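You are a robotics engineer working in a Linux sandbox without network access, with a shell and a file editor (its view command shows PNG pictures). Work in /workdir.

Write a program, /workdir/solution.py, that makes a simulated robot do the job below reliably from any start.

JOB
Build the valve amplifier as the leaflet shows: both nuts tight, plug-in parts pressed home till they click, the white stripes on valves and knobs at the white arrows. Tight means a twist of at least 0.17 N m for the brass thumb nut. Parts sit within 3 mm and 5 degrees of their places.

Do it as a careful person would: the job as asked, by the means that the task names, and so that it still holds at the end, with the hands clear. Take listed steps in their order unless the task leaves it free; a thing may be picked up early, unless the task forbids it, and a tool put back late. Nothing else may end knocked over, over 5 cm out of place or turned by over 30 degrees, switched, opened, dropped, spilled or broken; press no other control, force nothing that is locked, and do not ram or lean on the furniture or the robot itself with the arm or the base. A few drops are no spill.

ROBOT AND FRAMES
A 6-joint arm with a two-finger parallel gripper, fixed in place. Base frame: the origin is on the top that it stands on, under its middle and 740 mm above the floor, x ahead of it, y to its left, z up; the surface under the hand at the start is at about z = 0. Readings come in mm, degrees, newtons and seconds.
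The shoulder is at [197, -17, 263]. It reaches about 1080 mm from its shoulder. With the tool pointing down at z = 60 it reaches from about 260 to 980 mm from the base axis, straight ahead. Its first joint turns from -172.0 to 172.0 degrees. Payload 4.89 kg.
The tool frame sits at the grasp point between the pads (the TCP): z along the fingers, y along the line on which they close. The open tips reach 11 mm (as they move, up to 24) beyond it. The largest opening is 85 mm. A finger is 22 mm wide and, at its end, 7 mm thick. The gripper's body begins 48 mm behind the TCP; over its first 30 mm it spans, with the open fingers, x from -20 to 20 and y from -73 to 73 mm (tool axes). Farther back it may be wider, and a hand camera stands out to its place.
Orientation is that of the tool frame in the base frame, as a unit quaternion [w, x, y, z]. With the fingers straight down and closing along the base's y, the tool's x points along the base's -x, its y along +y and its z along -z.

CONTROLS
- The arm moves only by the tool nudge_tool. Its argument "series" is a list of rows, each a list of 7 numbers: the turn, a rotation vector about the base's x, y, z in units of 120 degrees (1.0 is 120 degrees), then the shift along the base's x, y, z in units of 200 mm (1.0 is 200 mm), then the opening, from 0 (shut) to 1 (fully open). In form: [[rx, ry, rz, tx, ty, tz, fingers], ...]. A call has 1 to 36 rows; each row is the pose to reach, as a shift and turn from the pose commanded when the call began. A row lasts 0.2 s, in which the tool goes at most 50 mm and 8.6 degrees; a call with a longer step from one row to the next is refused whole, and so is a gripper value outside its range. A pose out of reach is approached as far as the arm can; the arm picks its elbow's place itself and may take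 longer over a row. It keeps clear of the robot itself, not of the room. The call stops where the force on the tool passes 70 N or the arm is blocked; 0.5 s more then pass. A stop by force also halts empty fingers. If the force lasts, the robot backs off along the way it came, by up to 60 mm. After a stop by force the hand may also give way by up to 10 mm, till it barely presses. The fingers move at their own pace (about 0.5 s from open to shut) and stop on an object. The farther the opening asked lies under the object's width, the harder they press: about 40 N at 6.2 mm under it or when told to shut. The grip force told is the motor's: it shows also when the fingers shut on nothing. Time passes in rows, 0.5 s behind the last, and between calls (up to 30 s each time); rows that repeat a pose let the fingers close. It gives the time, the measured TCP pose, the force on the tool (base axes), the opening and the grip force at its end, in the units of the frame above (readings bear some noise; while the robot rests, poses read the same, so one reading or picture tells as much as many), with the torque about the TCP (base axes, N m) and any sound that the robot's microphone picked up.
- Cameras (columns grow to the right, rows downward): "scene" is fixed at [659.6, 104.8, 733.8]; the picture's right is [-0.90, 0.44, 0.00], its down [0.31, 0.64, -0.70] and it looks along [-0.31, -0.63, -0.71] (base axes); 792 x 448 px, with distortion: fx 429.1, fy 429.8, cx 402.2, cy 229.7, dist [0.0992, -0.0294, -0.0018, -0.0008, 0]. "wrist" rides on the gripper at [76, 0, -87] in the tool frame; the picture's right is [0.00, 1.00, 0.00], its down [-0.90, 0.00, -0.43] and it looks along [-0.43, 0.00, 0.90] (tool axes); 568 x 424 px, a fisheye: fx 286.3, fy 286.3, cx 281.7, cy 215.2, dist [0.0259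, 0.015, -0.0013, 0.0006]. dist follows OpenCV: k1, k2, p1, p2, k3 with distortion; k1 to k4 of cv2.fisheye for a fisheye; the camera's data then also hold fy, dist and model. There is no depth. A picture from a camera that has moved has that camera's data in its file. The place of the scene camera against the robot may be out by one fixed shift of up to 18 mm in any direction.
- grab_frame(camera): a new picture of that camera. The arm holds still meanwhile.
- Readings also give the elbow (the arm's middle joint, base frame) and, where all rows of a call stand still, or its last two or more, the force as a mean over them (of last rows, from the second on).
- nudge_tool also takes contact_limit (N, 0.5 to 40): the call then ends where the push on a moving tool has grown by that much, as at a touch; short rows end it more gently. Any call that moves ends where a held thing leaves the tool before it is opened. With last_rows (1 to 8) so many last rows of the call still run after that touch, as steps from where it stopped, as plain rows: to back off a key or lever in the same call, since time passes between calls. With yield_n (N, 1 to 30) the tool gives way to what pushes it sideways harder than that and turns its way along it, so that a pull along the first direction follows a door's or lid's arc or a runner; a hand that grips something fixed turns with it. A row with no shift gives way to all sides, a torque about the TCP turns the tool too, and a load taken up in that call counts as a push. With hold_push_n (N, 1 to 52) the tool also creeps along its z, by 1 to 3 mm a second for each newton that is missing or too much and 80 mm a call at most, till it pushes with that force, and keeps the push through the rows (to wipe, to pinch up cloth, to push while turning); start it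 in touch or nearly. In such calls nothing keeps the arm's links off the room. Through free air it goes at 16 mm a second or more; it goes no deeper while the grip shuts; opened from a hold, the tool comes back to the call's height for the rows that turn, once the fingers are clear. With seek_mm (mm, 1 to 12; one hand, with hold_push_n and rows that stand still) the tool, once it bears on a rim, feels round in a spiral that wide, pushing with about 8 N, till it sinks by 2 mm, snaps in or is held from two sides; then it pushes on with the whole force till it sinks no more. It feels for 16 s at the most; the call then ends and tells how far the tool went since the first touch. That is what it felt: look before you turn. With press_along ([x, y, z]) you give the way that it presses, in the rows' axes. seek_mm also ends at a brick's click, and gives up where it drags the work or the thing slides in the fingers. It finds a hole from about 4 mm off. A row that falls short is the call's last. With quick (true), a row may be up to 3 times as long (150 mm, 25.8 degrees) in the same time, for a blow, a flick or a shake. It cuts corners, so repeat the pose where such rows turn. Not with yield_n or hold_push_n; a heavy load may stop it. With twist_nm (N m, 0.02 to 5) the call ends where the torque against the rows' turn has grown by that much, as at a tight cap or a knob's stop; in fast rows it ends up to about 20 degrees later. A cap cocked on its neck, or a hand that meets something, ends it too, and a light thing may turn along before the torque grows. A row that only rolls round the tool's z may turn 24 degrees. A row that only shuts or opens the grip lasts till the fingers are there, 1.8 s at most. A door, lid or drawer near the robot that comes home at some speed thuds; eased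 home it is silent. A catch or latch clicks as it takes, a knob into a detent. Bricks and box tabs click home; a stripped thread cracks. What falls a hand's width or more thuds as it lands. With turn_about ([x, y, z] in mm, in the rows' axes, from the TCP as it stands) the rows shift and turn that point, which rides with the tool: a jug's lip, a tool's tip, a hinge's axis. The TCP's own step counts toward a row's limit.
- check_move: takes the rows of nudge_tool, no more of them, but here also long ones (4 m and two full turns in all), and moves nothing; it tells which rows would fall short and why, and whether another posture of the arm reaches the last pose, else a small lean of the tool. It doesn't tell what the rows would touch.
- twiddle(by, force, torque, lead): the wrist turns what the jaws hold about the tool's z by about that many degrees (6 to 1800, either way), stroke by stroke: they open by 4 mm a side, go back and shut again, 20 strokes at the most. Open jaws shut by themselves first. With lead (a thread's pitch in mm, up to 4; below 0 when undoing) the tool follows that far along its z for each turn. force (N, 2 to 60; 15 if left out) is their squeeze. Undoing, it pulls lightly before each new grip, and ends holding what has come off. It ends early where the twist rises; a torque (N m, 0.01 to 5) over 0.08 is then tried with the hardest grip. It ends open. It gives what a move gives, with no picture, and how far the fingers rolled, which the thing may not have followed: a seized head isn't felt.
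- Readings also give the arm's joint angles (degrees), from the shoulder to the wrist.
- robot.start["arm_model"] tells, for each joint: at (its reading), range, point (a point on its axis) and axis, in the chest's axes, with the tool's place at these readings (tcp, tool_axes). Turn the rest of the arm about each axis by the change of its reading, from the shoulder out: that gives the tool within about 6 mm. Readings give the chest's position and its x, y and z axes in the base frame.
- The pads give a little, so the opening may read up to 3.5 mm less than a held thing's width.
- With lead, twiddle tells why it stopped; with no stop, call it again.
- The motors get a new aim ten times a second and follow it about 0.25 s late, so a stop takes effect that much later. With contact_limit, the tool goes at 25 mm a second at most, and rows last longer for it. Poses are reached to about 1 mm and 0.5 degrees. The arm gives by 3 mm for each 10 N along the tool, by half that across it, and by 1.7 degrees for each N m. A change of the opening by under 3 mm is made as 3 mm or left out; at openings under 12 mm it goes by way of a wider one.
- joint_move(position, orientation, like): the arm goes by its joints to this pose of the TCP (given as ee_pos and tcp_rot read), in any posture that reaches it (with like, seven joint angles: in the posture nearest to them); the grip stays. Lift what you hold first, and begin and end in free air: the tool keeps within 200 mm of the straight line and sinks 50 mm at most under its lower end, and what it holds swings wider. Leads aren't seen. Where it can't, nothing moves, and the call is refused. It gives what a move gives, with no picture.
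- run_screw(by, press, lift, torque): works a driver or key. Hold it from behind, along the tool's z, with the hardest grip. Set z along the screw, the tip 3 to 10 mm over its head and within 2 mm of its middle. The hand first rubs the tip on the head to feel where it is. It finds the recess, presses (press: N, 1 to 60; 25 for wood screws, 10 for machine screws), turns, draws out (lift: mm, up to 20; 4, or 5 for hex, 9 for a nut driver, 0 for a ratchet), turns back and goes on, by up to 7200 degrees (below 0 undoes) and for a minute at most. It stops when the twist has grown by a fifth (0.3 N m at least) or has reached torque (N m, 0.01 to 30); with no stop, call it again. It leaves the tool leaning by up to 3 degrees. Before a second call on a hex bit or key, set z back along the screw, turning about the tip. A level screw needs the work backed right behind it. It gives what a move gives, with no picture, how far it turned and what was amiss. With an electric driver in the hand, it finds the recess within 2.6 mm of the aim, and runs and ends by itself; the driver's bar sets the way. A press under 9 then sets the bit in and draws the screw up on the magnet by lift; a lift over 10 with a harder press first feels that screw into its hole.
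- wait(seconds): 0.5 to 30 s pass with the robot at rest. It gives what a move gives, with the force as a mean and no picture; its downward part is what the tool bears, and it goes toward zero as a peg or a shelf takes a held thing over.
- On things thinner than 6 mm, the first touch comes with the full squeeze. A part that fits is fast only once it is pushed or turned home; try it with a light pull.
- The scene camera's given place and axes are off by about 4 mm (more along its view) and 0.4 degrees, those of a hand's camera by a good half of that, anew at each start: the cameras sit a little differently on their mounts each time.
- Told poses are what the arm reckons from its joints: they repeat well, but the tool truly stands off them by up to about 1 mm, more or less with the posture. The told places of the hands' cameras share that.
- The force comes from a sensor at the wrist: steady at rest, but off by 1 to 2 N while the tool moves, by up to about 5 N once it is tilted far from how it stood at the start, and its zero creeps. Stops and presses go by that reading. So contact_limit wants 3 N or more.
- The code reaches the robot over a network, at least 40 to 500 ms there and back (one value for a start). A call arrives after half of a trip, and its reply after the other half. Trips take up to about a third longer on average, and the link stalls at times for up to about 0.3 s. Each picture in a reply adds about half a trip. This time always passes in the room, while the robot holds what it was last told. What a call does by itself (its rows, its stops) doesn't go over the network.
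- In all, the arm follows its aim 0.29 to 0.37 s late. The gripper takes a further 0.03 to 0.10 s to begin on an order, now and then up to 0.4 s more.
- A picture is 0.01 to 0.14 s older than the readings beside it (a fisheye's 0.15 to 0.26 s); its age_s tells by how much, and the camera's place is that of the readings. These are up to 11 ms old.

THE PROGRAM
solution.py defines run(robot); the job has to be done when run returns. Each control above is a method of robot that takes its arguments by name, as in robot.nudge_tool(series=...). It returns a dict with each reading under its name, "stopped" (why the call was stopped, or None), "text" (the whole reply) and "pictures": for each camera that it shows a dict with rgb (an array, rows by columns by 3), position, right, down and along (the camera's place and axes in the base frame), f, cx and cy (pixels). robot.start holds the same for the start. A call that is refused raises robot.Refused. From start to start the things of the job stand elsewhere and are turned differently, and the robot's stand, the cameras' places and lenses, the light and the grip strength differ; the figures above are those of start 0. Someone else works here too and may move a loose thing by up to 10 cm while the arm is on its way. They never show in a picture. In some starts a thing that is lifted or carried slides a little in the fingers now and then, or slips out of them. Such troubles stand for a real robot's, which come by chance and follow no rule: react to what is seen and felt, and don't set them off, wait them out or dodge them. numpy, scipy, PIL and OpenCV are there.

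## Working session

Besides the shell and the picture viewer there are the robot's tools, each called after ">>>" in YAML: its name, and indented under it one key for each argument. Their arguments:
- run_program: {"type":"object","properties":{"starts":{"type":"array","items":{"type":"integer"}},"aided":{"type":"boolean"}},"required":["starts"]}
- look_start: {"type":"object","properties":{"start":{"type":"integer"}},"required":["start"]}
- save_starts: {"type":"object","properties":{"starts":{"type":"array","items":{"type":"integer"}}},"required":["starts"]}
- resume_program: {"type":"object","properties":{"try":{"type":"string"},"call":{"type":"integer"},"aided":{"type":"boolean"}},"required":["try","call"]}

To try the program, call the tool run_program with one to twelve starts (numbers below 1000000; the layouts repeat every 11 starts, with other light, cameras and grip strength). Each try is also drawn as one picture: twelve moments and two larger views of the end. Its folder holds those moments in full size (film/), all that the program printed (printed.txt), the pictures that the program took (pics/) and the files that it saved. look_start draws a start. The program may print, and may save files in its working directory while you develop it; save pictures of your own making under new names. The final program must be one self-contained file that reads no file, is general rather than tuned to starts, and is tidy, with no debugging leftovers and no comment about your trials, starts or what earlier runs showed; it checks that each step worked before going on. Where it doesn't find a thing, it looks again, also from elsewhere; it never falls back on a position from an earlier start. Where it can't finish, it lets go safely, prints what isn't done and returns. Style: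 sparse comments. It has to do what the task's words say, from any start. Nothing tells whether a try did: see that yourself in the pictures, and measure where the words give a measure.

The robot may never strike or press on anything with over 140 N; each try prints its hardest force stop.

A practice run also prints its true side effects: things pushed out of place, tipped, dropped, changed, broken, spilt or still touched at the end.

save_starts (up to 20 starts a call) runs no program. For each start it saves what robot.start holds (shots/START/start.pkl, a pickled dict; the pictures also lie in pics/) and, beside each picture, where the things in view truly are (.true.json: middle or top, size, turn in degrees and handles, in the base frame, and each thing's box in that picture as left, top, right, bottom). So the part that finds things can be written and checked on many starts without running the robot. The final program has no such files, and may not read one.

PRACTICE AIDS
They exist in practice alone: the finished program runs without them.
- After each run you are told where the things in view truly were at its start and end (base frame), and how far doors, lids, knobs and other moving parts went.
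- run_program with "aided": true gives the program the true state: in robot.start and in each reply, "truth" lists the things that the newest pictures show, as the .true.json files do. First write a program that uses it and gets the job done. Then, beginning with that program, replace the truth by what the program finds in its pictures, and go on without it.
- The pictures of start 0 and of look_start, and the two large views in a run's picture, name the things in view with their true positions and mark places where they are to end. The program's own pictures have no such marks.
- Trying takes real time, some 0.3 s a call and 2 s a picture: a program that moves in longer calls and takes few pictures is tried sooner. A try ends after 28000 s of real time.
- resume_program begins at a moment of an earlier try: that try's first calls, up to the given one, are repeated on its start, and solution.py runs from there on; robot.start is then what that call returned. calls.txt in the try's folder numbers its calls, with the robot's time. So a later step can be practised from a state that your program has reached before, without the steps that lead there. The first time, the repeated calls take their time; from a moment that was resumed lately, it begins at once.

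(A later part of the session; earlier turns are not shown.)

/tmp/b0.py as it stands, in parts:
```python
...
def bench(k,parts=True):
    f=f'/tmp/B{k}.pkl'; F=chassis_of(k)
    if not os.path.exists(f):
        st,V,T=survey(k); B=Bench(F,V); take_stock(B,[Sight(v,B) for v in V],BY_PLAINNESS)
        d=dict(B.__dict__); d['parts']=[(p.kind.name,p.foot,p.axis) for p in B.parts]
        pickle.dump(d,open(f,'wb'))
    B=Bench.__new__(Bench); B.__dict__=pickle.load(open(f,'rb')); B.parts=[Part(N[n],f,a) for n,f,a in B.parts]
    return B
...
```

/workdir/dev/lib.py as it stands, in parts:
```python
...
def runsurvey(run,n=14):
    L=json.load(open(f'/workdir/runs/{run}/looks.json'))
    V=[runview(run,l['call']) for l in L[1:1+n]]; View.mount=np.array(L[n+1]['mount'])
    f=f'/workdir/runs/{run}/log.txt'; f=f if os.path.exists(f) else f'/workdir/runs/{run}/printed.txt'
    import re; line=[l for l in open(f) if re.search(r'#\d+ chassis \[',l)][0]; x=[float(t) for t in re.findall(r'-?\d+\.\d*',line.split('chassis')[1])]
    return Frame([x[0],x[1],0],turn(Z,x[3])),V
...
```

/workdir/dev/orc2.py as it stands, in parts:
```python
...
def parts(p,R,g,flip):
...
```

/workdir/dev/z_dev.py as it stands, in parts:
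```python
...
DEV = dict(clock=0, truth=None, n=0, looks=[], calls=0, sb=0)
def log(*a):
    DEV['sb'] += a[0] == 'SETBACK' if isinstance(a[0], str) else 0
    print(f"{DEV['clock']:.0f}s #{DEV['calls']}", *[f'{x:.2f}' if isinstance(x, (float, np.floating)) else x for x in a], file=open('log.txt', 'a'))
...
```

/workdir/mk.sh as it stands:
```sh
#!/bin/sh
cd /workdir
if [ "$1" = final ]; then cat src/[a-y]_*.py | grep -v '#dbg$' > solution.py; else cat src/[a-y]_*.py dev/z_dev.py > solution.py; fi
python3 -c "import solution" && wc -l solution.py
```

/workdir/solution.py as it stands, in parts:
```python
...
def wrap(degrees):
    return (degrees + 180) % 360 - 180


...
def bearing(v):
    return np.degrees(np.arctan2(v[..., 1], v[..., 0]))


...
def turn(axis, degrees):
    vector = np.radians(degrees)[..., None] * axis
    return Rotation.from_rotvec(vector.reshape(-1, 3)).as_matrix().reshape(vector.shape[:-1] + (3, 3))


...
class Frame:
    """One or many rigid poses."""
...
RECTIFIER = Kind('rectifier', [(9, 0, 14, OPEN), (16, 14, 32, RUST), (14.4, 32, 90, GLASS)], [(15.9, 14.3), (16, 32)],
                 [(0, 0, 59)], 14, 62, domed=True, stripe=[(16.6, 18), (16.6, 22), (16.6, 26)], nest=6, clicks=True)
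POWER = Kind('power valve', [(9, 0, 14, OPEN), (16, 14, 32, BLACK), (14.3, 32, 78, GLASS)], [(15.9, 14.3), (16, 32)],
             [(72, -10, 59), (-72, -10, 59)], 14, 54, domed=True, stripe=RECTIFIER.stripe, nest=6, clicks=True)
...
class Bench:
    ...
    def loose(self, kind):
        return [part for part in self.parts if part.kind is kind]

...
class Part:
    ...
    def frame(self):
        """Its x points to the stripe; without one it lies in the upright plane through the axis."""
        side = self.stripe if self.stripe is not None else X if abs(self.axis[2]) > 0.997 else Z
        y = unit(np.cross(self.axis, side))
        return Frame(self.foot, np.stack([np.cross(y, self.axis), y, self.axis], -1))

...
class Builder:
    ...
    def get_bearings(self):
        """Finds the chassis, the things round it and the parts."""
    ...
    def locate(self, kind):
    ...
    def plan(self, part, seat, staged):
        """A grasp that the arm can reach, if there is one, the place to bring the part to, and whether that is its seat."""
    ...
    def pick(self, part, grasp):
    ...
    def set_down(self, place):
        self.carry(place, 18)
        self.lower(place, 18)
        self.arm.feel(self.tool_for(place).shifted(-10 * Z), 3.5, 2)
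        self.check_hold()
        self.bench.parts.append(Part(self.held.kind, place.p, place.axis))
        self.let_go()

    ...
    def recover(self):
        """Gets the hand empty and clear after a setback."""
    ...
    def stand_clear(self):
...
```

View /tmp/w.png

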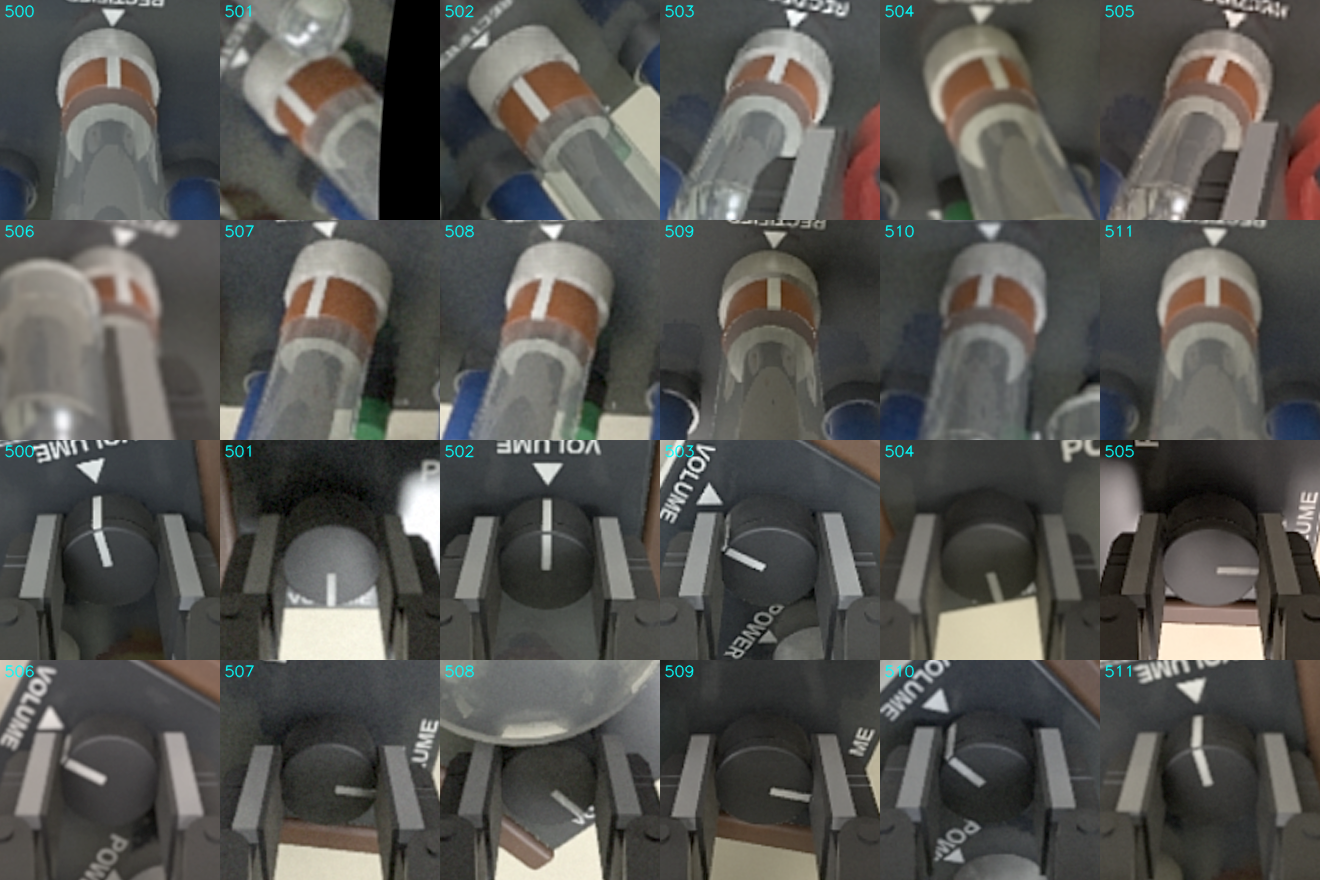

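```bash
cd /workdir; for d in runs/0[12][0-9]_* runs/03[0-46]_*; do f=$d/log.txt; [ -f $f ] || f=$d/printed.txt; grep -H "slipped out\|left the tool" $f | grep -v "^.*Trying again.*XX" | head -3 | cut -c1-230; done | grep -v "Trying again" | sed 's/runs\///; s/\/log.txt//' | head -40; echo; grep -l "slipped out\|left the tool" runs/0{29,34,36}_*/printed.txt
```

```text
013_start0/printed.txt:194s #105 SETBACK the clamp plate slipped out clock: 193.8
013_start0/printed.txt:stopped in row 4: the held thing left the tool; the commanded pose is now the measured one
013_start0/printed.txt:308s #180 SETBACK the thumb nut slipped out clock: 308.2
015_start10/printed.txt:121s #57 SETBACK the ring transformer slipped out | stopped in row 4: the held thing left the tool; the commanded pose is now the measured one [ 393.4 -699.2  125.8]
015_start10/printed.txt:557s #252 SETBACK the thumb nut slipped out | stopped in row 4: the held thing left the tool; the commanded pose is now the measured one [ 185.  -801.    47.3]
015_start3/printed.txt:527s #255 SETBACK the thumb nut slipped out | stopped in row 5: the held thing left the tool; the commanded pose is now the measured one [ 264.9 -591.7  151. ]
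015_start3/printed.txt:568s #281 SETBACK the thumb nut slipped out | stopped in row 5: the held thing left the tool; the commanded pose is now the measured one [ 265.3 -590.8  145.7]
016_start0/printed.txt:255s #114 SETBACK the knob slipped out
017_start3:1078s #481 SETBACK the power valve slipped out | stopped in row 4: the held thing left the tool; the commanded pose is now the measured one [   9.3 -255.7   56.3]
017_start3:1360s #653 SETBACK the damper ring slipped out | stopped in row 5: the held thing left the tool; the commanded pose is now the measured one [ 103.  -637.   152.7]
017_start6:221s #109 SETBACK the ring transformer slipped out | stopped in row 6: the held thing left the tool; the commanded pose is now the measured one [ 124.3 -770.6  156.1]
019_start16:477s #173 SETBACK the thumb nut slipped out | the twist at the wrist rose to the torque asked for [ 255.2 -443.8  124.3]
019_start18:536s #206 SETBACK the thumb nut slipped out | the twist at the wrist rose to the torque asked for [523.6 199.7 124. ]
019_start18:634s #256 SETBACK the thumb nut slipped out | stopped in row 6: the held thing left the tool; the commanded pose is now the measured one [524.7 -97.1 157.9]
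019_start19:443s #179 SETBACK the thumb nut slipped out | the twist at the wrist rose to the torque asked for [ 303.6 -565.2  124.5]
019_start24:470s #209 SETBACK the thumb nut slipped out | the twist at the wrist rose to the torque asked for [440.5 272.  123.6]
020_start18:329s #162 SETBACK the thumb nut slipped out | stopped in row 4: the held thing left the tool; the commanded pose is now the measured one [545.4 542.5 124. ]
021_start18:332s #165 SETBACK the clamp plate slipped out | stopped in row 4: the held thing left the tool; the commanded pose is now the measured one [ 380.2 -196.2   47.1]
021_start18:665s #275 SETBACK the thumb nut slipped out | stopped in row 6: the held thing left the tool; the commanded pose is now the measured one [525.  -97.6 158.7]
023_start34:253s #114 SETBACK the clamp plate slipped out | stopped in row 4: the held thing left the tool; the commanded pose is now the measured one [ 226.  -902.9   48.8]
028_start107:714s #103 SETBACK the thumb nut slipped out | stopped in row 5: the held thing left the tool; the commanded pose is now the measured one [ 215.5 -725.7  134.6]
028_start107:830s #158 SETBACK the arm fell short (stopped in row 8: the held thing left the tool; the commanded pose is now the measured one) | stopped in row 8: the held thing left the tool; the commanded pose is no
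034_start300:296s #166 SETBACK the clamp plate slipped out | stopped in row 6: the held thing left the tool; the commanded pose is now the measured one [ 123.1 -767.5  157.5]
034_start305:1416s #608 SETBACK the damper ring slipped out | stopped in row 6: the held thing left the tool; the commanded pose is now the measured one [ 373.3 -352.7  166.4]

runs/029_start205/printed.txt
runs/034_start300/printed.txt
runs/034_start305/printed.txt
runs/036_start500/printed.txt
runs/036_start501/printed.txt
runs/036_start509/printed.txt
```

```bash
cd /workdir; sed -n 1,245p solution.py
```

```text
"""Builds the valve amplifier in the order of its leaflet."""
from contextlib import suppress

import cv2
import numpy as np
from scipy import ndimage
from scipy.optimize import least_squares
from scipy.spatial.transform import Rotation

X, Y, Z = np.eye(3)


# ---------------------------------------------------------------- geometry

def norm(v):
    return np.linalg.norm(v, axis=-1)


def unit(v):
    v = np.asarray(v, float)
    return v / (norm(v)[..., None] + 1e-12)


def dot(a, b):
    return (a * b).sum(-1)


def wrap(degrees):
    return (degrees + 180) % 360 - 180


def heading(degrees):
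    a = np.radians(degrees)
    return np.stack([np.cos(a), np.sin(a), 0 * a], -1)


def bearing(v):
    return np.degrees(np.arctan2(v[..., 1], v[..., 0]))


def between(a, b):
    return np.degrees(np.arccos(np.clip(dot(a, b), -1, 1)))


def turn(axis, degrees):
    vector = np.radians(degrees)[..., None] * axis
    return Rotation.from_rotvec(vector.reshape(-1, 3)).as_matrix().reshape(vector.shape[:-1] + (3, 3))


def swing(a, b):
    """The smallest rotation that takes direction a to b."""
    axis = np.cross(a, b)
    return turn(unit(axis) if norm(axis) > 1e-9 else X, between(a, b))


def rotvec(R):
    return Rotation.from_matrix(R).as_rotvec(degrees=True)


def apply(R, v):
    return (R @ np.asarray(v, float)[..., None])[..., 0]


def downward(yaw, pitch=0.0):
    """Tool axes with the camera on the side `yaw`; pitch tips the fingers toward that side."""
    return turn(Z, yaw) @ np.diag([1.0, -1.0, -1.0]) @ turn(Y, pitch)


def grid(*axes):
    return [a.ravel() for a in np.meshgrid(*[np.asarray(a, float) for a in axes], indexing='ij')]


class Frame:
    """One or many rigid poses."""

    def __init__(self, p, R=np.eye(3)):
        self.p, self.R = np.asarray(p, float), np.asarray(R, float)

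    def __matmul__(self, other):
        return Frame(self.p + apply(self.R, other.p), self.R @ other.R)

    def __getitem__(self, i):
        return Frame(self.p[i], self.R[i])

    def inverse(self):
        back = np.swapaxes(self.R, -1, -2)
        return Frame(-apply(back, self.p), back)

    def shifted(self, by):
        p = self.p + by
        return Frame(p, np.broadcast_to(self.R, p.shape[:-1] + (3, 3)))

    def world(self, points):
        return np.asarray(points, float) @ np.swapaxes(self.R, -1, -2) + (self.p if self.p.ndim == 1 else self.p[..., None, :])

    def local(self, points):
        return (points - self.p) @ self.R

    @property
    def axis(self):
        return self.R[..., 2]


class Box:
    def __init__(self, frame, low, high):
        self.frame, self.middle, self.half = frame, np.add(low, high) / 2, np.subtract(high, low) / 2

    def distance(self, points):
        d = np.abs(self.frame.local(points) - self.middle) - self.half
        return norm(np.maximum(d, 0)) + np.minimum(d.max(-1), 0)

    def hit_by(self, origin, rays):
        start, way = self.frame.local(origin) - self.middle, rays @ self.frame.R + 1e-9
        a, b = (-self.half - start) / way, (self.half - start) / way
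        enter, leave = np.minimum(a, b).max(-1), np.maximum(a, b).min(-1)
        return np.where((enter < leave) & (enter > 0), enter, np.inf)


class Drum:
    def __init__(self, frame, radius, low, high):
        self.frame, self.radius, self.middle, self.half = frame, radius, (low + high) / 2, (high - low) / 2

    def distance(self, points):
        q = self.frame.local(points)
        a, b = np.hypot(q[..., 0], q[..., 1]) - self.radius, np.abs(q[..., 2] - self.middle) - self.half
        return np.hypot(np.maximum(a, 0), np.maximum(b, 0)) + np.minimum(np.maximum(a, b), 0)


class Walls:
    """Whatever lies outside all of some solids."""

    def __init__(self, *rooms):
        self.rooms = rooms

    def distance(self, points):
        return -np.min([room.distance(points) for room in self.rooms], 0)


# ---------------------------------------------------------------- the arm's shape

SHOULDER = np.array([60.0, 0.0, 262.9])
UPPER_ARM, FOREARM, WRIST, HAND = 425.0, 392.0, 100.0, 242.0
JOINT_RANGE = np.array([[-168, 168], [-10, 110], [9, 162], [-64, 271], [12, 168], [-172, 172]], float)
PEDESTAL = Box(Frame([0, 0, 0]), (-130, -215, 0), (148, 132, 105))
POST = Drum(Frame([-95, -168, 0]), 38, 0, 1200)
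COLUMN = Drum(Frame([60, 0, 0]), 80, 0, 350)
CAMERA = Frame([75.7, 0, -88.3], np.array([[0, 1, 0], [-0.902, 0, -0.4317], [-0.4317, 0, 0.902]]).T)


def joints(tool):
    """Joint angles for tool poses, elbow up and wrist down."""
    t, x = tool.R[..., 2], tool.R[..., 0]
    centre = tool.p - HAND * t - SHOULDER
    q1 = np.arctan2(centre[..., 1], centre[..., 0]) - np.arcsin(np.clip(134 / norm(centre[..., :2]), -1, 1))
    out = heading(np.degrees(q1))
    lean = np.arctan2(-dot(t, out), -t[..., 2])
    link = np.cos(lean)[..., None] * out - np.sin(lean)[..., None] * Z
    a, b = dot(centre - WRIST * link, out), (centre - WRIST * link)[..., 2]
    q3 = np.arccos(np.clip((a * a + b * b - UPPER_ARM ** 2 - FOREARM ** 2) / (2 * UPPER_ARM * FOREARM), -1, 1))
    q2 = np.arctan2(a, b) - np.arctan2(FOREARM * np.sin(q3), UPPER_ARM + FOREARM * np.cos(q3))
    q5 = np.arccos(np.clip(dot(t, np.cross(Z, out)), -1, 1))
    q6 = np.arctan2(dot(x, np.cross(link, t)), -dot(x, link))
    return np.degrees(np.stack([q1, q2, q3, q2 + q3 - lean, q5, q6], -1))


def skeleton(q):
    """Tool poses for joint angles, with the elbow, the three wrist points and the sideways direction."""
    _, q2, q3, q4, q5, q6 = np.moveaxis(np.radians(q)[..., None], -2, 0)
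    out = heading(q[..., 0])
    side, lean = np.cross(Z, out), q2 + q3 - q4
    elbow = SHOULDER + UPPER_ARM * (np.sin(q2) * out + np.cos(q2) * Z)
    first = elbow + FOREARM * (np.sin(q2 + q3) * out + np.cos(q2 + q3) * Z) + 7 * side
    link = np.cos(lean) * out - np.sin(lean) * Z
    second = first + 127 * side
    third = second + WRIST * link
    t = np.sin(q5) * (-np.cos(lean) * Z - np.sin(lean) * out) + np.cos(q5) * side
    x = -np.cos(q6) * link + np.sin(q6) * np.cross(link, t)
    return Frame(third + HAND * t, np.stack([x, np.cross(t, x), t], -1)), elbow, first, second, third, side


def tip_reach(opening):
    return np.interp(opening, [0, 12, 25, 40, 55, 70, 85], [23.8, 24.3, 23.9, 22.6, 19.8, 16.2, 10.8])


def hand_balls(opening):
    """The hand as balls (x, y, z, radius) in the tool frame."""
    tip, y = tip_reach(opening), opening / 2
    half = [(x, y + 3.5, tip - z, 3.5) for x in (-7.5, 0, 7.5) for z in (3.5, 10, 17, 24, 31)]
    half += [(x, y + 0.5, tip - 0.5, 0.5) for x in (-10.5, 10.5)] + [(x, y + 6.5, tip - 0.5, 0.5) for x in (-10.5, 10.5)]
    half += [(x, y + 10.5, tip - z, 3.5) for x in (-4, 4) for z in (17, 24, 31)]
    half += [(x, y + out, tip - z, 7) for x in (-6, 6) for out, z in ((8, 42), (17, 49), (25.5, 51))]
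    knuckle = np.array([55 + opening / 12, -64 - opening * 0.27])
    half += [(x, *(knuckle * k + np.array([y + 25.5, tip - 51]) * (1 - k)), 8) for x in (-4, 4) for k in (0.25, 0.5, 0.75, 1)]
    half += [(x, (y + 8) * (1 - k) + 13 * k, (tip - 45) * (1 - k) - 78 * k, 7) for x in (-12, 12) for k in (0.1, 0.4)]
    half += [(x, out, -63, 15) for x in (-8, 8) for out in (6, 22)] + [(0, 42, -80, 13), (82, 10, -101, 19), (55, 8, -112, 16)]
    body = [(0, 0, -z, 41) for z in (110, 135, 165, 200)]
    return np.array(half + [(x, -y, z, r) for x, y, z, r in half] + body)


def clearance(tool, opening, obstacles, load=None):
    """For each pose: the room left by the obstacles, the room left by the robot itself, and the hand's lowest point."""
    q = joints(tool)
    reached, elbow, first, second, third, side = skeleton(q)
    balls = hand_balls(opening) if load is None else np.vstack([hand_balls(opening), load])
    hand, size = tool.world(balls[:, :3]), balls[:, 3]
    wrist = np.stack([first, (first + second) / 2, second, (second + third) / 2, third], 1)
    upper = np.stack([elbow + 138 * side + (SHOULDER - elbow) * k for k in np.arange(0, 0.75, 0.1)], 1)
    fore = np.stack([elbow + (first - elbow) * k for k in np.arange(0, 0.9, 0.14)], 1)
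    arm, girth = np.concatenate([wrist, upper, fore], 1), np.array([70, 70, 70, 56, 56] + [64] + [56] * 7 + [64] + [54] * 6)

    def gap(things, centres, radii):
        return (np.min([thing.distance(centres) for thing in things], 0) - radii).min(-1)

    bulky = np.concatenate([hand[:, size > 15], wrist[:, 2:]], 1) - (SHOULDER + 138 * side)[:, None]
    way = unit(elbow - SHOULDER)[:, None]
    off = norm(bulky - np.clip(dot(bulky, way), 0, UPPER_ARM)[..., None] * way) - np.r_[size[size > 15], girth[2:5]]
    room = gap([PEDESTAL, *obstacles], np.concatenate([hand, arm], 1), np.r_[size, girth])
    ease = np.min([gap([POST, COLUMN], hand, size), gap([POST], arm, girth), gap([COLUMN], wrist, girth[:5]), off.min(-1) - 70], 0)
    inside = ((q > JOINT_RANGE[:, 0]) & (q < JOINT_RANGE[:, 1])).all(-1) & (norm(reached.p - tool.p) < 1)
    return np.array([room, np.where(inside, ease, -99.0), (hand[..., 2] - size).min(-1)])


# ---------------------------------------------------------------- moving

class Setback(Exception):
    """A step didn't work; it may be tried again."""


class Arm:
    def __init__(self, robot):
        self.robot, self.asked, self.load, self.heard, self.failed = robot, 85.0, None, '', []
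        self.note(robot.start)
        self.idle = self.force

    def note(self, reading):
        w, x, y, z = reading['tcp_rot']
        self.pose = Frame(reading['ee_pos'], Rotation.from_quat([x, y, z, w]).as_matrix())
        self.opening, self.force = reading['opening'], np.array(reading['contact_force'], float)
        self.stopped = reading['stopped']
        self.heard += str(reading.get('heard') or '')

    def order(self, control, **arguments):
        try:
            reading = getattr(self.robot, control)(**arguments)
        except self.robot.Refused as refusal:
```

```bash
cd /workdir; cat src/d_view.py src/e_chassis.py
```

```text
# ---------------------------------------------------------------- pictures

class View:
    """A picture with its camera. `mount` is the correction that all pictures of the hand's camera share."""
    mount = np.zeros(6)

    def __init__(self, picture, tool=None, opening=85.0):
        self.rgb, self.tool, self.opening = np.asarray(picture['rgb'])[..., :3], tool, opening
        u, _, v = np.linalg.svd(np.array([picture['right'], picture['down'], picture['along']], float).T)
        self.told = Frame(picture['position'], u @ v)
        self.K = np.array([[picture['f'], 0, picture['cx']], [0, picture['fy'], picture['cy']], [0, 0, 1.0]])
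        self.dist, self.fisheye = np.array(picture['dist'], float), picture['model'] == 'fisheye'
        self.free = self.unhidden()

    def smooth(self, blur=0.6):
        return cv2.GaussianBlur(np.float32(self.rgb), (0, 0), blur)

    def unhidden(self):
        """1 where neither the hand nor the lens's rim hides the room."""
        free = np.zeros(self.rgb.shape[:2], np.uint8)
        free[3:-3, 3:-3] = 1
        if self.fisheye:
            rows, cols = np.indices(free.shape)
            free[np.hypot(cols - self.K[0, 2], rows - self.K[1, 2]) > 1.09 * self.K[0, 0]] = 0
        if self.tool is not None:
            for *centre, radius in hand_balls(self.opening):
                if centre[2] > -85:
                    centre = self.tool.world(centre)
                    size = self.K[0, 0] * np.arcsin(min(radius / norm(centre - self.eye.p), 1))
                    cv2.circle(free, np.round(self.project(centre)).astype(int).tolist(), int(size * 1.1 + 4), 0, -1)
        return free

    @property
    def eye(self):
        if not self.fisheye:
            return self.told
        return self.told @ Frame(View.mount[:3], Rotation.from_rotvec(View.mount[3:], degrees=True).as_matrix())

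    def project(self, points):
        c, k = self.eye.local(points), self.dist
        if self.fisheye:
            r = np.hypot(c[..., 0], c[..., 1]) + 1e-9
            t = np.arctan2(r, c[..., 2])
            s = t * t
            xy = c[..., :2] * (t * (1 + s * (k[0] + s * (k[1] + s * (k[2] + s * k[3])))) / r)[..., None]
        else:
            a, b = np.clip(np.moveaxis(c[..., :2] / np.maximum(c[..., 2:], 1), -1, 0), -1.3, 1.3)
            s = a * a + b * b
            gain = 1 + s * (k[0] + s * (k[1] + s * k[4]))
            xy = np.stack([a * gain + 2 * k[2] * a * b + k[3] * (s + 2 * a * a),
                           b * gain + 2 * k[3] * a * b + k[2] * (s + 2 * b * b)], -1)
        return xy * self.K[[0, 1], [0, 1]] + self.K[:2, 2]

    def rays(self, pixels):
        undo = cv2.fisheye.undistortPoints if self.fisheye else cv2.undistortPoints
        flat = undo(np.asarray(pixels, float).reshape(-1, 1, 2), self.K, self.dist).reshape(-1, 2)
        return unit(np.c_[flat, np.ones(len(flat))] @ self.eye.R.T).reshape(np.shape(pixels)[:-1] + (3,))


def sample(image, pixels):
    """Bilinear values of an image at pixels; zero outside it."""
    flat = np.asarray(pixels, np.float32).reshape(-1, 2)
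    padded = np.zeros((-(-len(flat) // 512) * 512, 2), np.float32)
    padded[:len(flat)] = flat
    values = cv2.remap(image, padded.reshape(-1, 512, 2), None, cv2.INTER_LINEAR)
    return np.float32(values).reshape(len(padded), -1)[:len(flat)].reshape(np.shape(pixels)[:-1] + image.shape[2:])


class Layer:
    """An image packed into bytes, since many are kept at once."""

    def __init__(self, image, low, high):
        self.low, self.step = low, (high - low) / 255
        self.packed = np.uint8((np.clip(image, low, high) - low) / self.step + 0.5)

    def at(self, pixels):
        return self.low + self.step * sample(self.packed, pixels)

    def above(self, value):
        return self.packed > (value - self.low) / self.step


def find_edges(view, points, tangents, reach, signed=False):
    """The plainest step across each edge, if signed only from bright to dark: pixels, normals, and which were found."""
    pixels = view.project(points)
    along = unit(view.project(points + 0.1 * tangents) - pixels)
    normals = along[:, ::-1] * [-1, 1]
    steps = np.arange(-reach - 0.75, reach + 0.76, 0.25)
    profile = sample(view.smooth(), [(pixels + k * along)[:, None] + steps[:, None] * normals[:, None] for k in (-0.7, 0.7)]).mean(0)
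    profile = ndimage.gaussian_filter1d(profile, 1.5, axis=1)
    before, after = profile[:, :-4], profile[:, 4:]
    fall = before.min(-1) - after.min(-1) if signed else norm(before - after)
    k, i = (fall * (1 - 0.5 * (steps[2:-2] / reach) ** 2 * (not signed)))[:, 1:-1].argmax(1) + 1, np.arange(len(points))
    a, b, c = fall[i, k - 1], fall[i, k], fall[i, k + 1]
    nudge = 0.125 * (a - c) / np.minimum(a - 2 * b + c, -1e-6)
    found = (b > (8 if signed else 5)) & (np.abs(nudge) < 0.4) & (sample(view.free, pixels) > 0)
    return pixels + (steps[k + 2] + nudge)[:, None] * normals, normals, found


def aimed(target, yaw, pitch, distance):
    """Tool poses from which the camera sees the target at that distance, above the fingers."""
    R = downward(yaw, pitch)
    return Frame(target - apply(R, CAMERA.p + np.multiply.outer(distance, CAMERA.R @ turn(X, 6.0) @ Z)), R)


# ---------------------------------------------------------------- the chassis

SOCKETS = np.array([(0, 0, 73), (72, -10, 73), (-72, -10, 73), (40, -62, 67), (-40, -62, 67)], float)


def spot_chassis(views):
    """The rough pose of the chassis, by the pattern of its five white sockets."""
    cell, reach = 2.5, 1000
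    ticks = np.arange(-reach, reach, cell)
    plane = np.stack([*np.meshgrid(ticks, ticks), np.full((len(ticks),) * 2, 69.0)], -1)
    r = np.hypot(*np.mgrid[-14:15, -14:15]) * cell
    ring, around = [(k / k.sum()).astype(np.float32) for k in ((r > 9) & (r < 17), (r > 24) & (r < 33))]
    best = (0.0, None)
    for view in views:
        whiteness = np.float32(view.rgb.min(-1)) + 25
        top = np.concatenate([sample(whiteness, view.project(band)) for band in np.array_split(plane, 16)])
        seen = cv2.erode(np.uint8(top > 24), np.ones((25, 25), np.uint8))
        top = np.log(top + 1)
        white = np.tanh(np.maximum(cv2.filter2D(top, -1, ring) - cv2.filter2D(top, -1, around), 0) / 0.7) * seen
        rows, cols = np.nonzero(white > 0.4)
        if not len(rows):
            continue
        for yaw in np.arange(0, 360, 2.0):
            offsets = (SOCKETS @ turn(Z, yaw).T)[:, :2] / cell
            for lead in offsets[[0, 3]]:
                origins = np.c_[cols, rows] - lead
                scores = sample(white, origins[:, None] + offsets).mean(-1)
                i = scores.argmax()
                if scores[i] > best[0]:
                    best = (scores[i], Frame([*(origins[i] * cell - reach), 0], turn(Z, yaw)))
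    return best[1]


# Rims on the chassis: x, y, z, radius, and whether the bright side is the inner one.
RIMS = np.array([(*s, r, sign) for s in SOCKETS[:3] for r, sign in ((18.7, 1), (10.45, -1))]
                + [(*s, r, sign) for s in SOCKETS[3:] for r, sign in ((16.16, 1), (6.85, -1))]
                + [(x, 58, 70, r, sign) for x in (-43, 43) for r, sign in ((15.9, 1), (13, -1))])
SOME_RIMS, PLAIN_RIMS = 0.3, 0.6


def fit_chassis(chassis, views, reaches, calibrate=False, covers=()):
    """Fits the chassis to its rims, and with them the camera's mount. Also gives the share of rims that then fit."""
    ring = heading(np.arange(0, 360, 10.0))
    points = (RIMS[:, None, :3] + RIMS[:, None, 3:4] * ring).reshape(-1, 3)
    outward = (RIMS[:, None, 4:] * ring).reshape(-1, 3)
    state = np.r_[chassis.p[:2], bearing(chassis.R[:, 0]), View.mount if calibrate else []]

    def posed(state):
        if calibrate:
            View.mount = state[3:]
        return Frame([*state[:2], 0], turn(Z, state[2]))

    def misfit(state):
        frame = posed(state)
        return np.concatenate([dot(view.project(frame.world(p)) - pixels, normals) for view, p, pixels, normals in edges]
                              + [state[3:6] * 0.1, state[6:]])

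    for reach in reaches:
        frame, edges, total = posed(state), [], 0
        for view in views:
            world = frame.world(points)
            pixels, normals, found = find_edges(view, world, np.cross(Z, outward @ frame.R.T), reach, signed=True)
            in_sight = sample(view.free, view.project(world)) > 0
            for cover in covers:
                line = world + unit(view.eye.p - world) * np.arange(0, 140, 7.0)[:, None, None]
                in_sight &= cover.distance(line).min(0) > 1
            found &= in_sight
            total += in_sight.sum()
            edges.append((view, points[found], pixels[found], normals[found]))
        if total < 60:
            return chassis, None
        fit = least_squares(misfit, state, loss='cauchy', f_scale=0.12 * reach + 0.1, max_nfev=12)
        state = fit.x
    return posed(state), (np.abs(fit.fun[:len(fit.fun) - len(state) + 3]) < 0.8).sum() / total


def find_chassis(views, guess, calibrate=False, fitted=()):
    """The chassis in views of the whole table, or None. `fitted` are the parts on it as it stood at the guess."""
    views = sorted(views, key=lambda view: between(unit(guess.p - view.eye.p), view.eye.axis))
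    for group in (views[:4], views[4:8], views[8:]):
        chassis = spot_chassis(group)
        if chassis:
            covers = [solid for part in fitted for solid in part.moved(chassis @ guess.inverse()).solids()]
            chassis, _ = fit_chassis(chassis, views, (5, 3), covers=covers)
            chassis, share = fit_chassis(chassis, views, (3, 2, 1.5), calibrate, covers)
            log('find chassis', chassis.p, share)  #dbg
            if (share or 0) > SOME_RIMS + 0.1:
                return chassis
            if calibrate:
                View.mount = np.zeros(6)
    return None


def fittings(chassis):
    drums = [(x, y, z, radius) for x, y, z, radius, sign in RIMS if sign > 0] + [(0, 64, 74, 9)]
    drums += [(side * x, y, z, radius) for side in (-1, 1) for x, y, z, radius in ((105, 50, 103, 3), (105, 50, 80, 8), (115, -60, 74, 3))]
    return [Drum(chassis @ Frame([x, y, 0]), radius, 0, z) for x, y, z, radius in drums]
```

```bash
cd /workdir; cat src/g_colour.py src/h_bench.py; cmp solution.py runs/036_start500/solution.py && echo same; grep -n "open(\|pickle\|truth\|json" solution.py
```

```text
# ---------------------------------------------------------------- colours

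# Against the table, in logarithms: brightness and its spread; red and blue over green, with their spread along and
# across that hue; local contrast and its spread.
PAINTS = {
    TABLE: (-0.06, 0.10, 0.001, -0.005, 0.020, 0.012, -3.8, 0.7),
    SHADE: (-0.35, 0.20, 0.001, -0.008, 0.025, 0.014, -3.3, 0.8),
    FOAM: (-0.75, 0.17, -0.068, 0.150, 0.025, 0.014, -3.5, 0.6),
    BLACK: (-1.35, 0.42, -0.030, 0.085, 0.060, 0.025, -1.7, 0.9),
    GLASS: (-0.68, 0.25, -0.040, 0.055, 0.040, 0.018, -2.1, 0.5),
    STEEL: (-0.45, 0.32, -0.045, 0.045, 0.060, 0.025, -2.4, 0.8),
    ORANGE: (-0.90, 0.28, 0.490, -0.490, 0.170, 0.050, -2.6, 1.2),
    BAND: (-0.70, 0.25, 0.170, -0.440, 0.170, 0.090, -2.2, 0.9),
    BRASS: (-0.72, 0.35, 0.170, -0.700, 0.270, 0.050, -2.0, 0.9),
    RED: (-0.75, 0.30, 0.580, 0.000, 0.210, 0.040, -1.6, 0.9),
    BLUE: (-0.85, 0.30, -0.120, 0.320, 0.150, 0.040, -2.1, 0.9),
    GREEN: (-0.75, 0.28, -0.450, -0.240, 0.180, 0.040, -1.9, 0.9),
    RUST: (-0.90, 0.35, 0.380, -0.170, 0.190, 0.070, -1.9, 0.9),
    WHITE: (0.00, 0.22, -0.030, 0.090, 0.060, 0.025, -2.2, 1.2),
}


def tones(view):
    logs = np.log(view.smooth(0.8) + 10)
    level = logs.mean(-1)
    contrast = np.sqrt(np.maximum(cv2.GaussianBlur(level ** 2, (0, 0), 1.5) - cv2.GaussianBlur(level, (0, 0), 1.5) ** 2, 0))
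    return np.dstack([level, logs[..., 0] - logs[..., 1], logs[..., 2] - logs[..., 1], np.log(contrast + 0.01)])


def likeness(tone, paint):
    """Log-likelihood that these tones show that paint."""
    level, level_spread, red, blue, along, across, contrast, contrast_spread = PAINTS[paint]
    u, v = unit([red, blue]).tolist()
    a, b = tone[..., 1] - red, tone[..., 2] - blue
    far = (((tone[..., 0] - level) / level_spread) ** 2 + ((a * u + b * v) / along) ** 2 + ((b * u - a * v) / across) ** 2
           + ((tone[..., 3] - contrast) / contrast_spread) ** 2)
    return -4.5 * np.log1p(far / 5) - float(np.log(level_spread * along * across * contrast_spread))


# ---------------------------------------------------------------- what stays on the table

TABLE_SIZE, FOAM_SIZE = np.array([650.0, 450.0]), np.array([95.0, 58.5, 20.0])
NESTS = np.array([(x, y, 20) for x in (-70, 0, 70) for y in (-34, 34)], float)
CELL, TALLEST = 4.0, 106.0


def chassis_box(chassis):
    return Box(chassis, (-157, -98, 0), (158, 93, 62))


def mean_over(views, images, points, blocks=()):
    """The mean of what the views show at these points, and how many of them see each."""
    total = seen = 0
    for view, image in zip(views, images):
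        pixels = view.project(points)
        clear = sample(view.free, pixels)
        for block in blocks:
            clear = clear * (block.hit_by(view.eye.p, unit(points - view.eye.p)) > norm(points - view.eye.p))
        total, seen = total + sample(image, pixels) * clear, seen + clear
    return total / np.maximum(seen, 0.5), seen


def table_tone(chassis, views):
    x, y = grid(np.arange(-400, 401, 15), np.arange(-400, 401, 15))
    points = chassis.world(np.c_[x, y, 0 * x][(np.abs(x) > 200) | (np.abs(y) > 140)])
    found = np.concatenate([sample(tones(view), view.project(points))[sample(view.free, view.project(points)) > 0] for view in views])
    return np.float32([*np.median(found[found[:, 0] > np.median(found[:, 0])], 0)[:3], 0])


def find_leaflet(chassis, views):
    """The leaflet leans 30 degrees back; it is found by the print on it, matched between pairs of views."""
    sift = cv2.SIFT_create(1500)
    marks = []
    for view in views:
        grey = cv2.resize(cv2.cvtColor(view.rgb, cv2.COLOR_RGB2GRAY), None, fx=1.5, fy=1.5)
        keys, notes = sift.detectAndCompute(grey, cv2.resize(view.free, grey.shape[::-1]))
        if len(keys) > 10:
            marks.append((view.eye.p, view.rays((np.array([key.pt for key in keys]) + 0.5) / 1.5 - 0.5), notes))
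    points = [np.zeros((0, 3))]
    for i, (a, rays_a, notes_a) in enumerate(marks):
        for b, rays_b, notes_b in marks[:i]:
            pairs = [(m.queryIdx, m.trainIdx) for m, n in cv2.BFMatcher().knnMatch(notes_a, notes_b, 2) if m.distance < 0.8 * n.distance]
            if pairs:
                u, v = rays_a[np.array(pairs)[:, 0]], rays_b[np.array(pairs)[:, 1]]
                n = np.cross(u, v)
                ahead = dot(np.cross(b - a, v), n) / (dot(n, n) + 1e-9)
                good = (np.abs(unit(n) @ (b - a)) < 2.5) & (norm(n) > 0.12) & (ahead > 50) & (ahead < 800)
                points.append((a + u * ahead[:, None])[good])
    points = np.concatenate(points)
    points = points[(points[:, 2] > 12) & (points[:, 2] < 280) & (chassis_box(chassis).distance(points) > 45) & (PEDESTAL.distance(points) > 30)]
    best = (11, None)
    for yaw in np.arange(0, 360, 1.0):
        depth = points @ heading(yaw) + points[:, 2] * np.tan(np.radians(30))
        near = np.abs(depth[:, None] - depth[::max(1, len(depth) // 200)]) < 3
        if len(depth) and near.sum(0).max() > best[0]:
            on = near[:, near.sum(0).argmax()]
            best = (on.sum(), Frame(heading(yaw) * np.median(depth[on]), turn(Z, yaw) @ turn(Y, -30.0)), points[on])
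    if best[1] is None:
        return None
    _, sheet, points = best
    across = np.sort(sheet.local(points)[:, 1])
    first = across[np.argmax(np.searchsorted(across, across + 415) - np.arange(len(across)))]
    last = across[across <= first + 415][-1]
    return Box(sheet, (-30, min(first, last - 415) - 6, 0), (2, max(last, first + 415) + 6, 304))


def find_oblong(evidence, cells, half, weigh, holding=()):
    """The score and pose of an oblong on a map; `weigh` rates cells by how far inside it they lie. It holds some points well inside."""
    reach = int(np.hypot(*half) / CELL) + 8
    spot, best = np.stack(np.meshgrid(*[np.arange(-reach, reach + 1) * CELL] * 2), -1), (-np.inf, None)
    for yaw in np.arange(0, 180, 1.0):
        axes = turn(Z, yaw)[:2, :2]
        match = cv2.filter2D(np.float32(evidence), -1, np.float32(weigh((half - np.abs(spot @ axes)).min(-1))), borderType=cv2.BORDER_CONSTANT)
        for point in holding:
            match[(np.abs((cells - point)[..., :2] @ axes) > half - 60).any(-1)] = -1e6
        if match.max() > best[0]:
            row, col = np.unravel_index(match.argmax(), match.shape)
            a, b = match[row, col - 1:col + 2], match[row - 1:row + 2, col]
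            nudge = [(m[0] - m[-1]) / (2 * (m[0] + m[-1] - 2 * m.max()) - 1e-6) if len(m) == 3 else 0 for m in (a, b)]
            best = (match.max(), Frame(cells[row, col] + CELL * np.r_[nudge, 0], turn(Z, yaw)))
    return best


def relief(views, cells, blocks):
    """How much brighter than its surroundings each cell is in all the views."""
    total = count = 0
    for view in views:
        level, seen = mean_over([view], [np.log(view.smooth().mean(-1) + 10)], cells, blocks)
        seen = cv2.erode(np.float32(seen > 0), np.ones((9, 9)))
        total, count = total + seen * np.clip((level - cv2.blur(level, (7, 7))) / 0.03, -1, 1), count + seen
    return total / (count + 1)


class Bench:
    """What is known of the table and the things on it."""

    def __init__(self, chassis, views):
        self.chassis, self.fitted = chassis, []
        self.chart(views)

    def chart(self, views):
        """Finds the leaflet, the table's outline and the foam, and forgets the loose parts."""
        chassis, self.parts, self.ghosts, self.foam = self.chassis, [], [], None
        self.tone, self.leaflet = table_tone(chassis, views), find_leaflet(chassis, views)
        ticks = np.arange(-920, 920, CELL)
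        self.cells = chassis.p + np.stack([*np.meshgrid(ticks, ticks), np.zeros((len(ticks),) * 2)], -1)
        paints = [np.uint8(np.argmax([likeness(tone, paint) for paint in PAINTS] + [np.full_like(tone[..., 0], 3)], 0))
                  for tone in (tones(view) - self.tone for view in views)]
        share, seen = mean_over(views, (np.float32(paint <= SHADE) for paint in paints), self.cells, self.blocks())
        _, self.table = find_oblong((share - 0.5) * (seen > 0.5) + 4 * relief(views, self.cells, self.blocks()), self.cells, TABLE_SIZE,
                                    lambda depth: np.interp(depth, [-30, -5, 5, 30], [0, -1, 1, 0.03]), (SHOULDER, chassis.p))
        self.margin = self.inland(self.cells)
        share, seen = mean_over(views, (np.float32(paint == FOAM) for paint in paints), self.cells + 20 * Z, self.blocks())
        score, foam = find_oblong(np.where(seen > 0.5, share * (self.margin > 0) * (seen > 1.5) - 0.25, 0.05), self.cells, FOAM_SIZE[:2] - 3,
                                  lambda depth: np.clip(depth / CELL + 0.5, 0, 1))
        log('foam score', score * CELL ** 2 / FOAM_SIZE[0] / FOAM_SIZE[1])  #dbg
        self.foam = foam if score > 0.7 * FOAM_SIZE[0] * FOAM_SIZE[1] / CELL ** 2 else None

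    @staticmethod
    def in_reach(points):
        return norm(points[..., :2] - SHOULDER[:2]) < 1150

    def inland(self, points):
        """How far these points lie from the table's edge."""
        return (TABLE_SIZE - np.abs(self.table.local(points)[..., :2])).min(-1)

    def walls(self):
        """A wall stands behind the table and the leaflet, and one may stand near either end."""
        front = np.sign(self.leaflet.frame.R[:, 0] @ self.table.R[:, 1]) if self.leaflet else 0
        low, high = (-TABLE_SIZE[1] + 20 - 500 * (front < 0), TABLE_SIZE[1] - 20 + 500 * (front > 0))
        along = self.table.local(SHOULDER)[0]
        return Walls(Box(self.table, (min(-TABLE_SIZE[0] - 20, along - 280), low, -3000), (max(TABLE_SIZE[0] + 20, along + 280), high, 3000)))

    def loose(self, kind):
        return [part for part in self.parts if part.kind is kind]

    def lacks(self, kind):
        return sum(part.kind is kind for part in self.parts + self.fitted) < len(kind.seats)

    def foam_box(self):
        return Box(self.foam, FOAM_SIZE * [-1, -1, 0], FOAM_SIZE)

    def blocks(self):
        return [chassis_box(self.chassis), PEDESTAL] + [self.leaflet] * bool(self.leaflet) + ([self.foam_box()] if self.foam else [])

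    def obstacles(self, without=None):
        solids = [solid for part in self.parts + self.fitted if part is not without for solid in part.solids()]
        return [self.walls(), *self.blocks(), *fittings(self.chassis), *solids]

    def skyline(self, point):
        """The height at which the hand and its load may travel over this point."""
        tops = [part.middle[2] + part.kind.length / 2 for part in self.parts + self.fitted if norm((part.middle - point)[:2]) < 150]
        return max([TALLEST] + tops) + 22

    def move_chassis(self, chassis):
        self.fitted = [part.moved(chassis @ self.chassis.inverse()) for part in self.fitted]
        self.chassis = chassis

    def covers(self):
        return [solid for part in self.fitted for solid in part.solids()]


same
```

```bash
cd /workdir; cat > dev/x_turn.py <<'EOF'


def _run(robot):
    b = Builder(robot); b.get_bearings()
    for kind in (RECTIFIER, POWER):
        twins = b.bench.loose(kind)[1:]
        for p in twins: b.bench.parts.remove(p); b.bench.fitted.append(p)
        for k in range(3):
            try:
                n0 = DEV['calls']; part = b.locate(kind)
                log('=== FOUND', kind.name, 'upright', part.upright, 'stripe', None if part.stripe is None else round(bearing(part.stripe)), 'calls', DEV['calls'] - n0)
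                part.stripe = None
                grasp, place, direct = b.plan(part, b.bench.chassis @ Frame(kind.seats[0], turn(Z, -90.0)), k)
                log('=== TURN', direct, round(wrap(bearing(place.R[:, 0]) - bearing(part.frame.R[:, 0]))))
                b.pick(part, grasp); b.set_down(place)
            except Setback as e:
                log('=== SETBACK', e)
                with suppress(Setback): b.recover()
    b.stand_clear()
EOF
./mk.sh; cat dev/x_turn.py >> solution.py; grep -n "_run" solution.py
```

```text
2107 solution.py
1199:    return strength.max(), way if part.kind.domed else stripe_run(part, view, way)
1202:def stripe_run(part, view, way):
2101:_run = run
2104:    try: _run(Spy(robot))
2110:def _run(robot):
```

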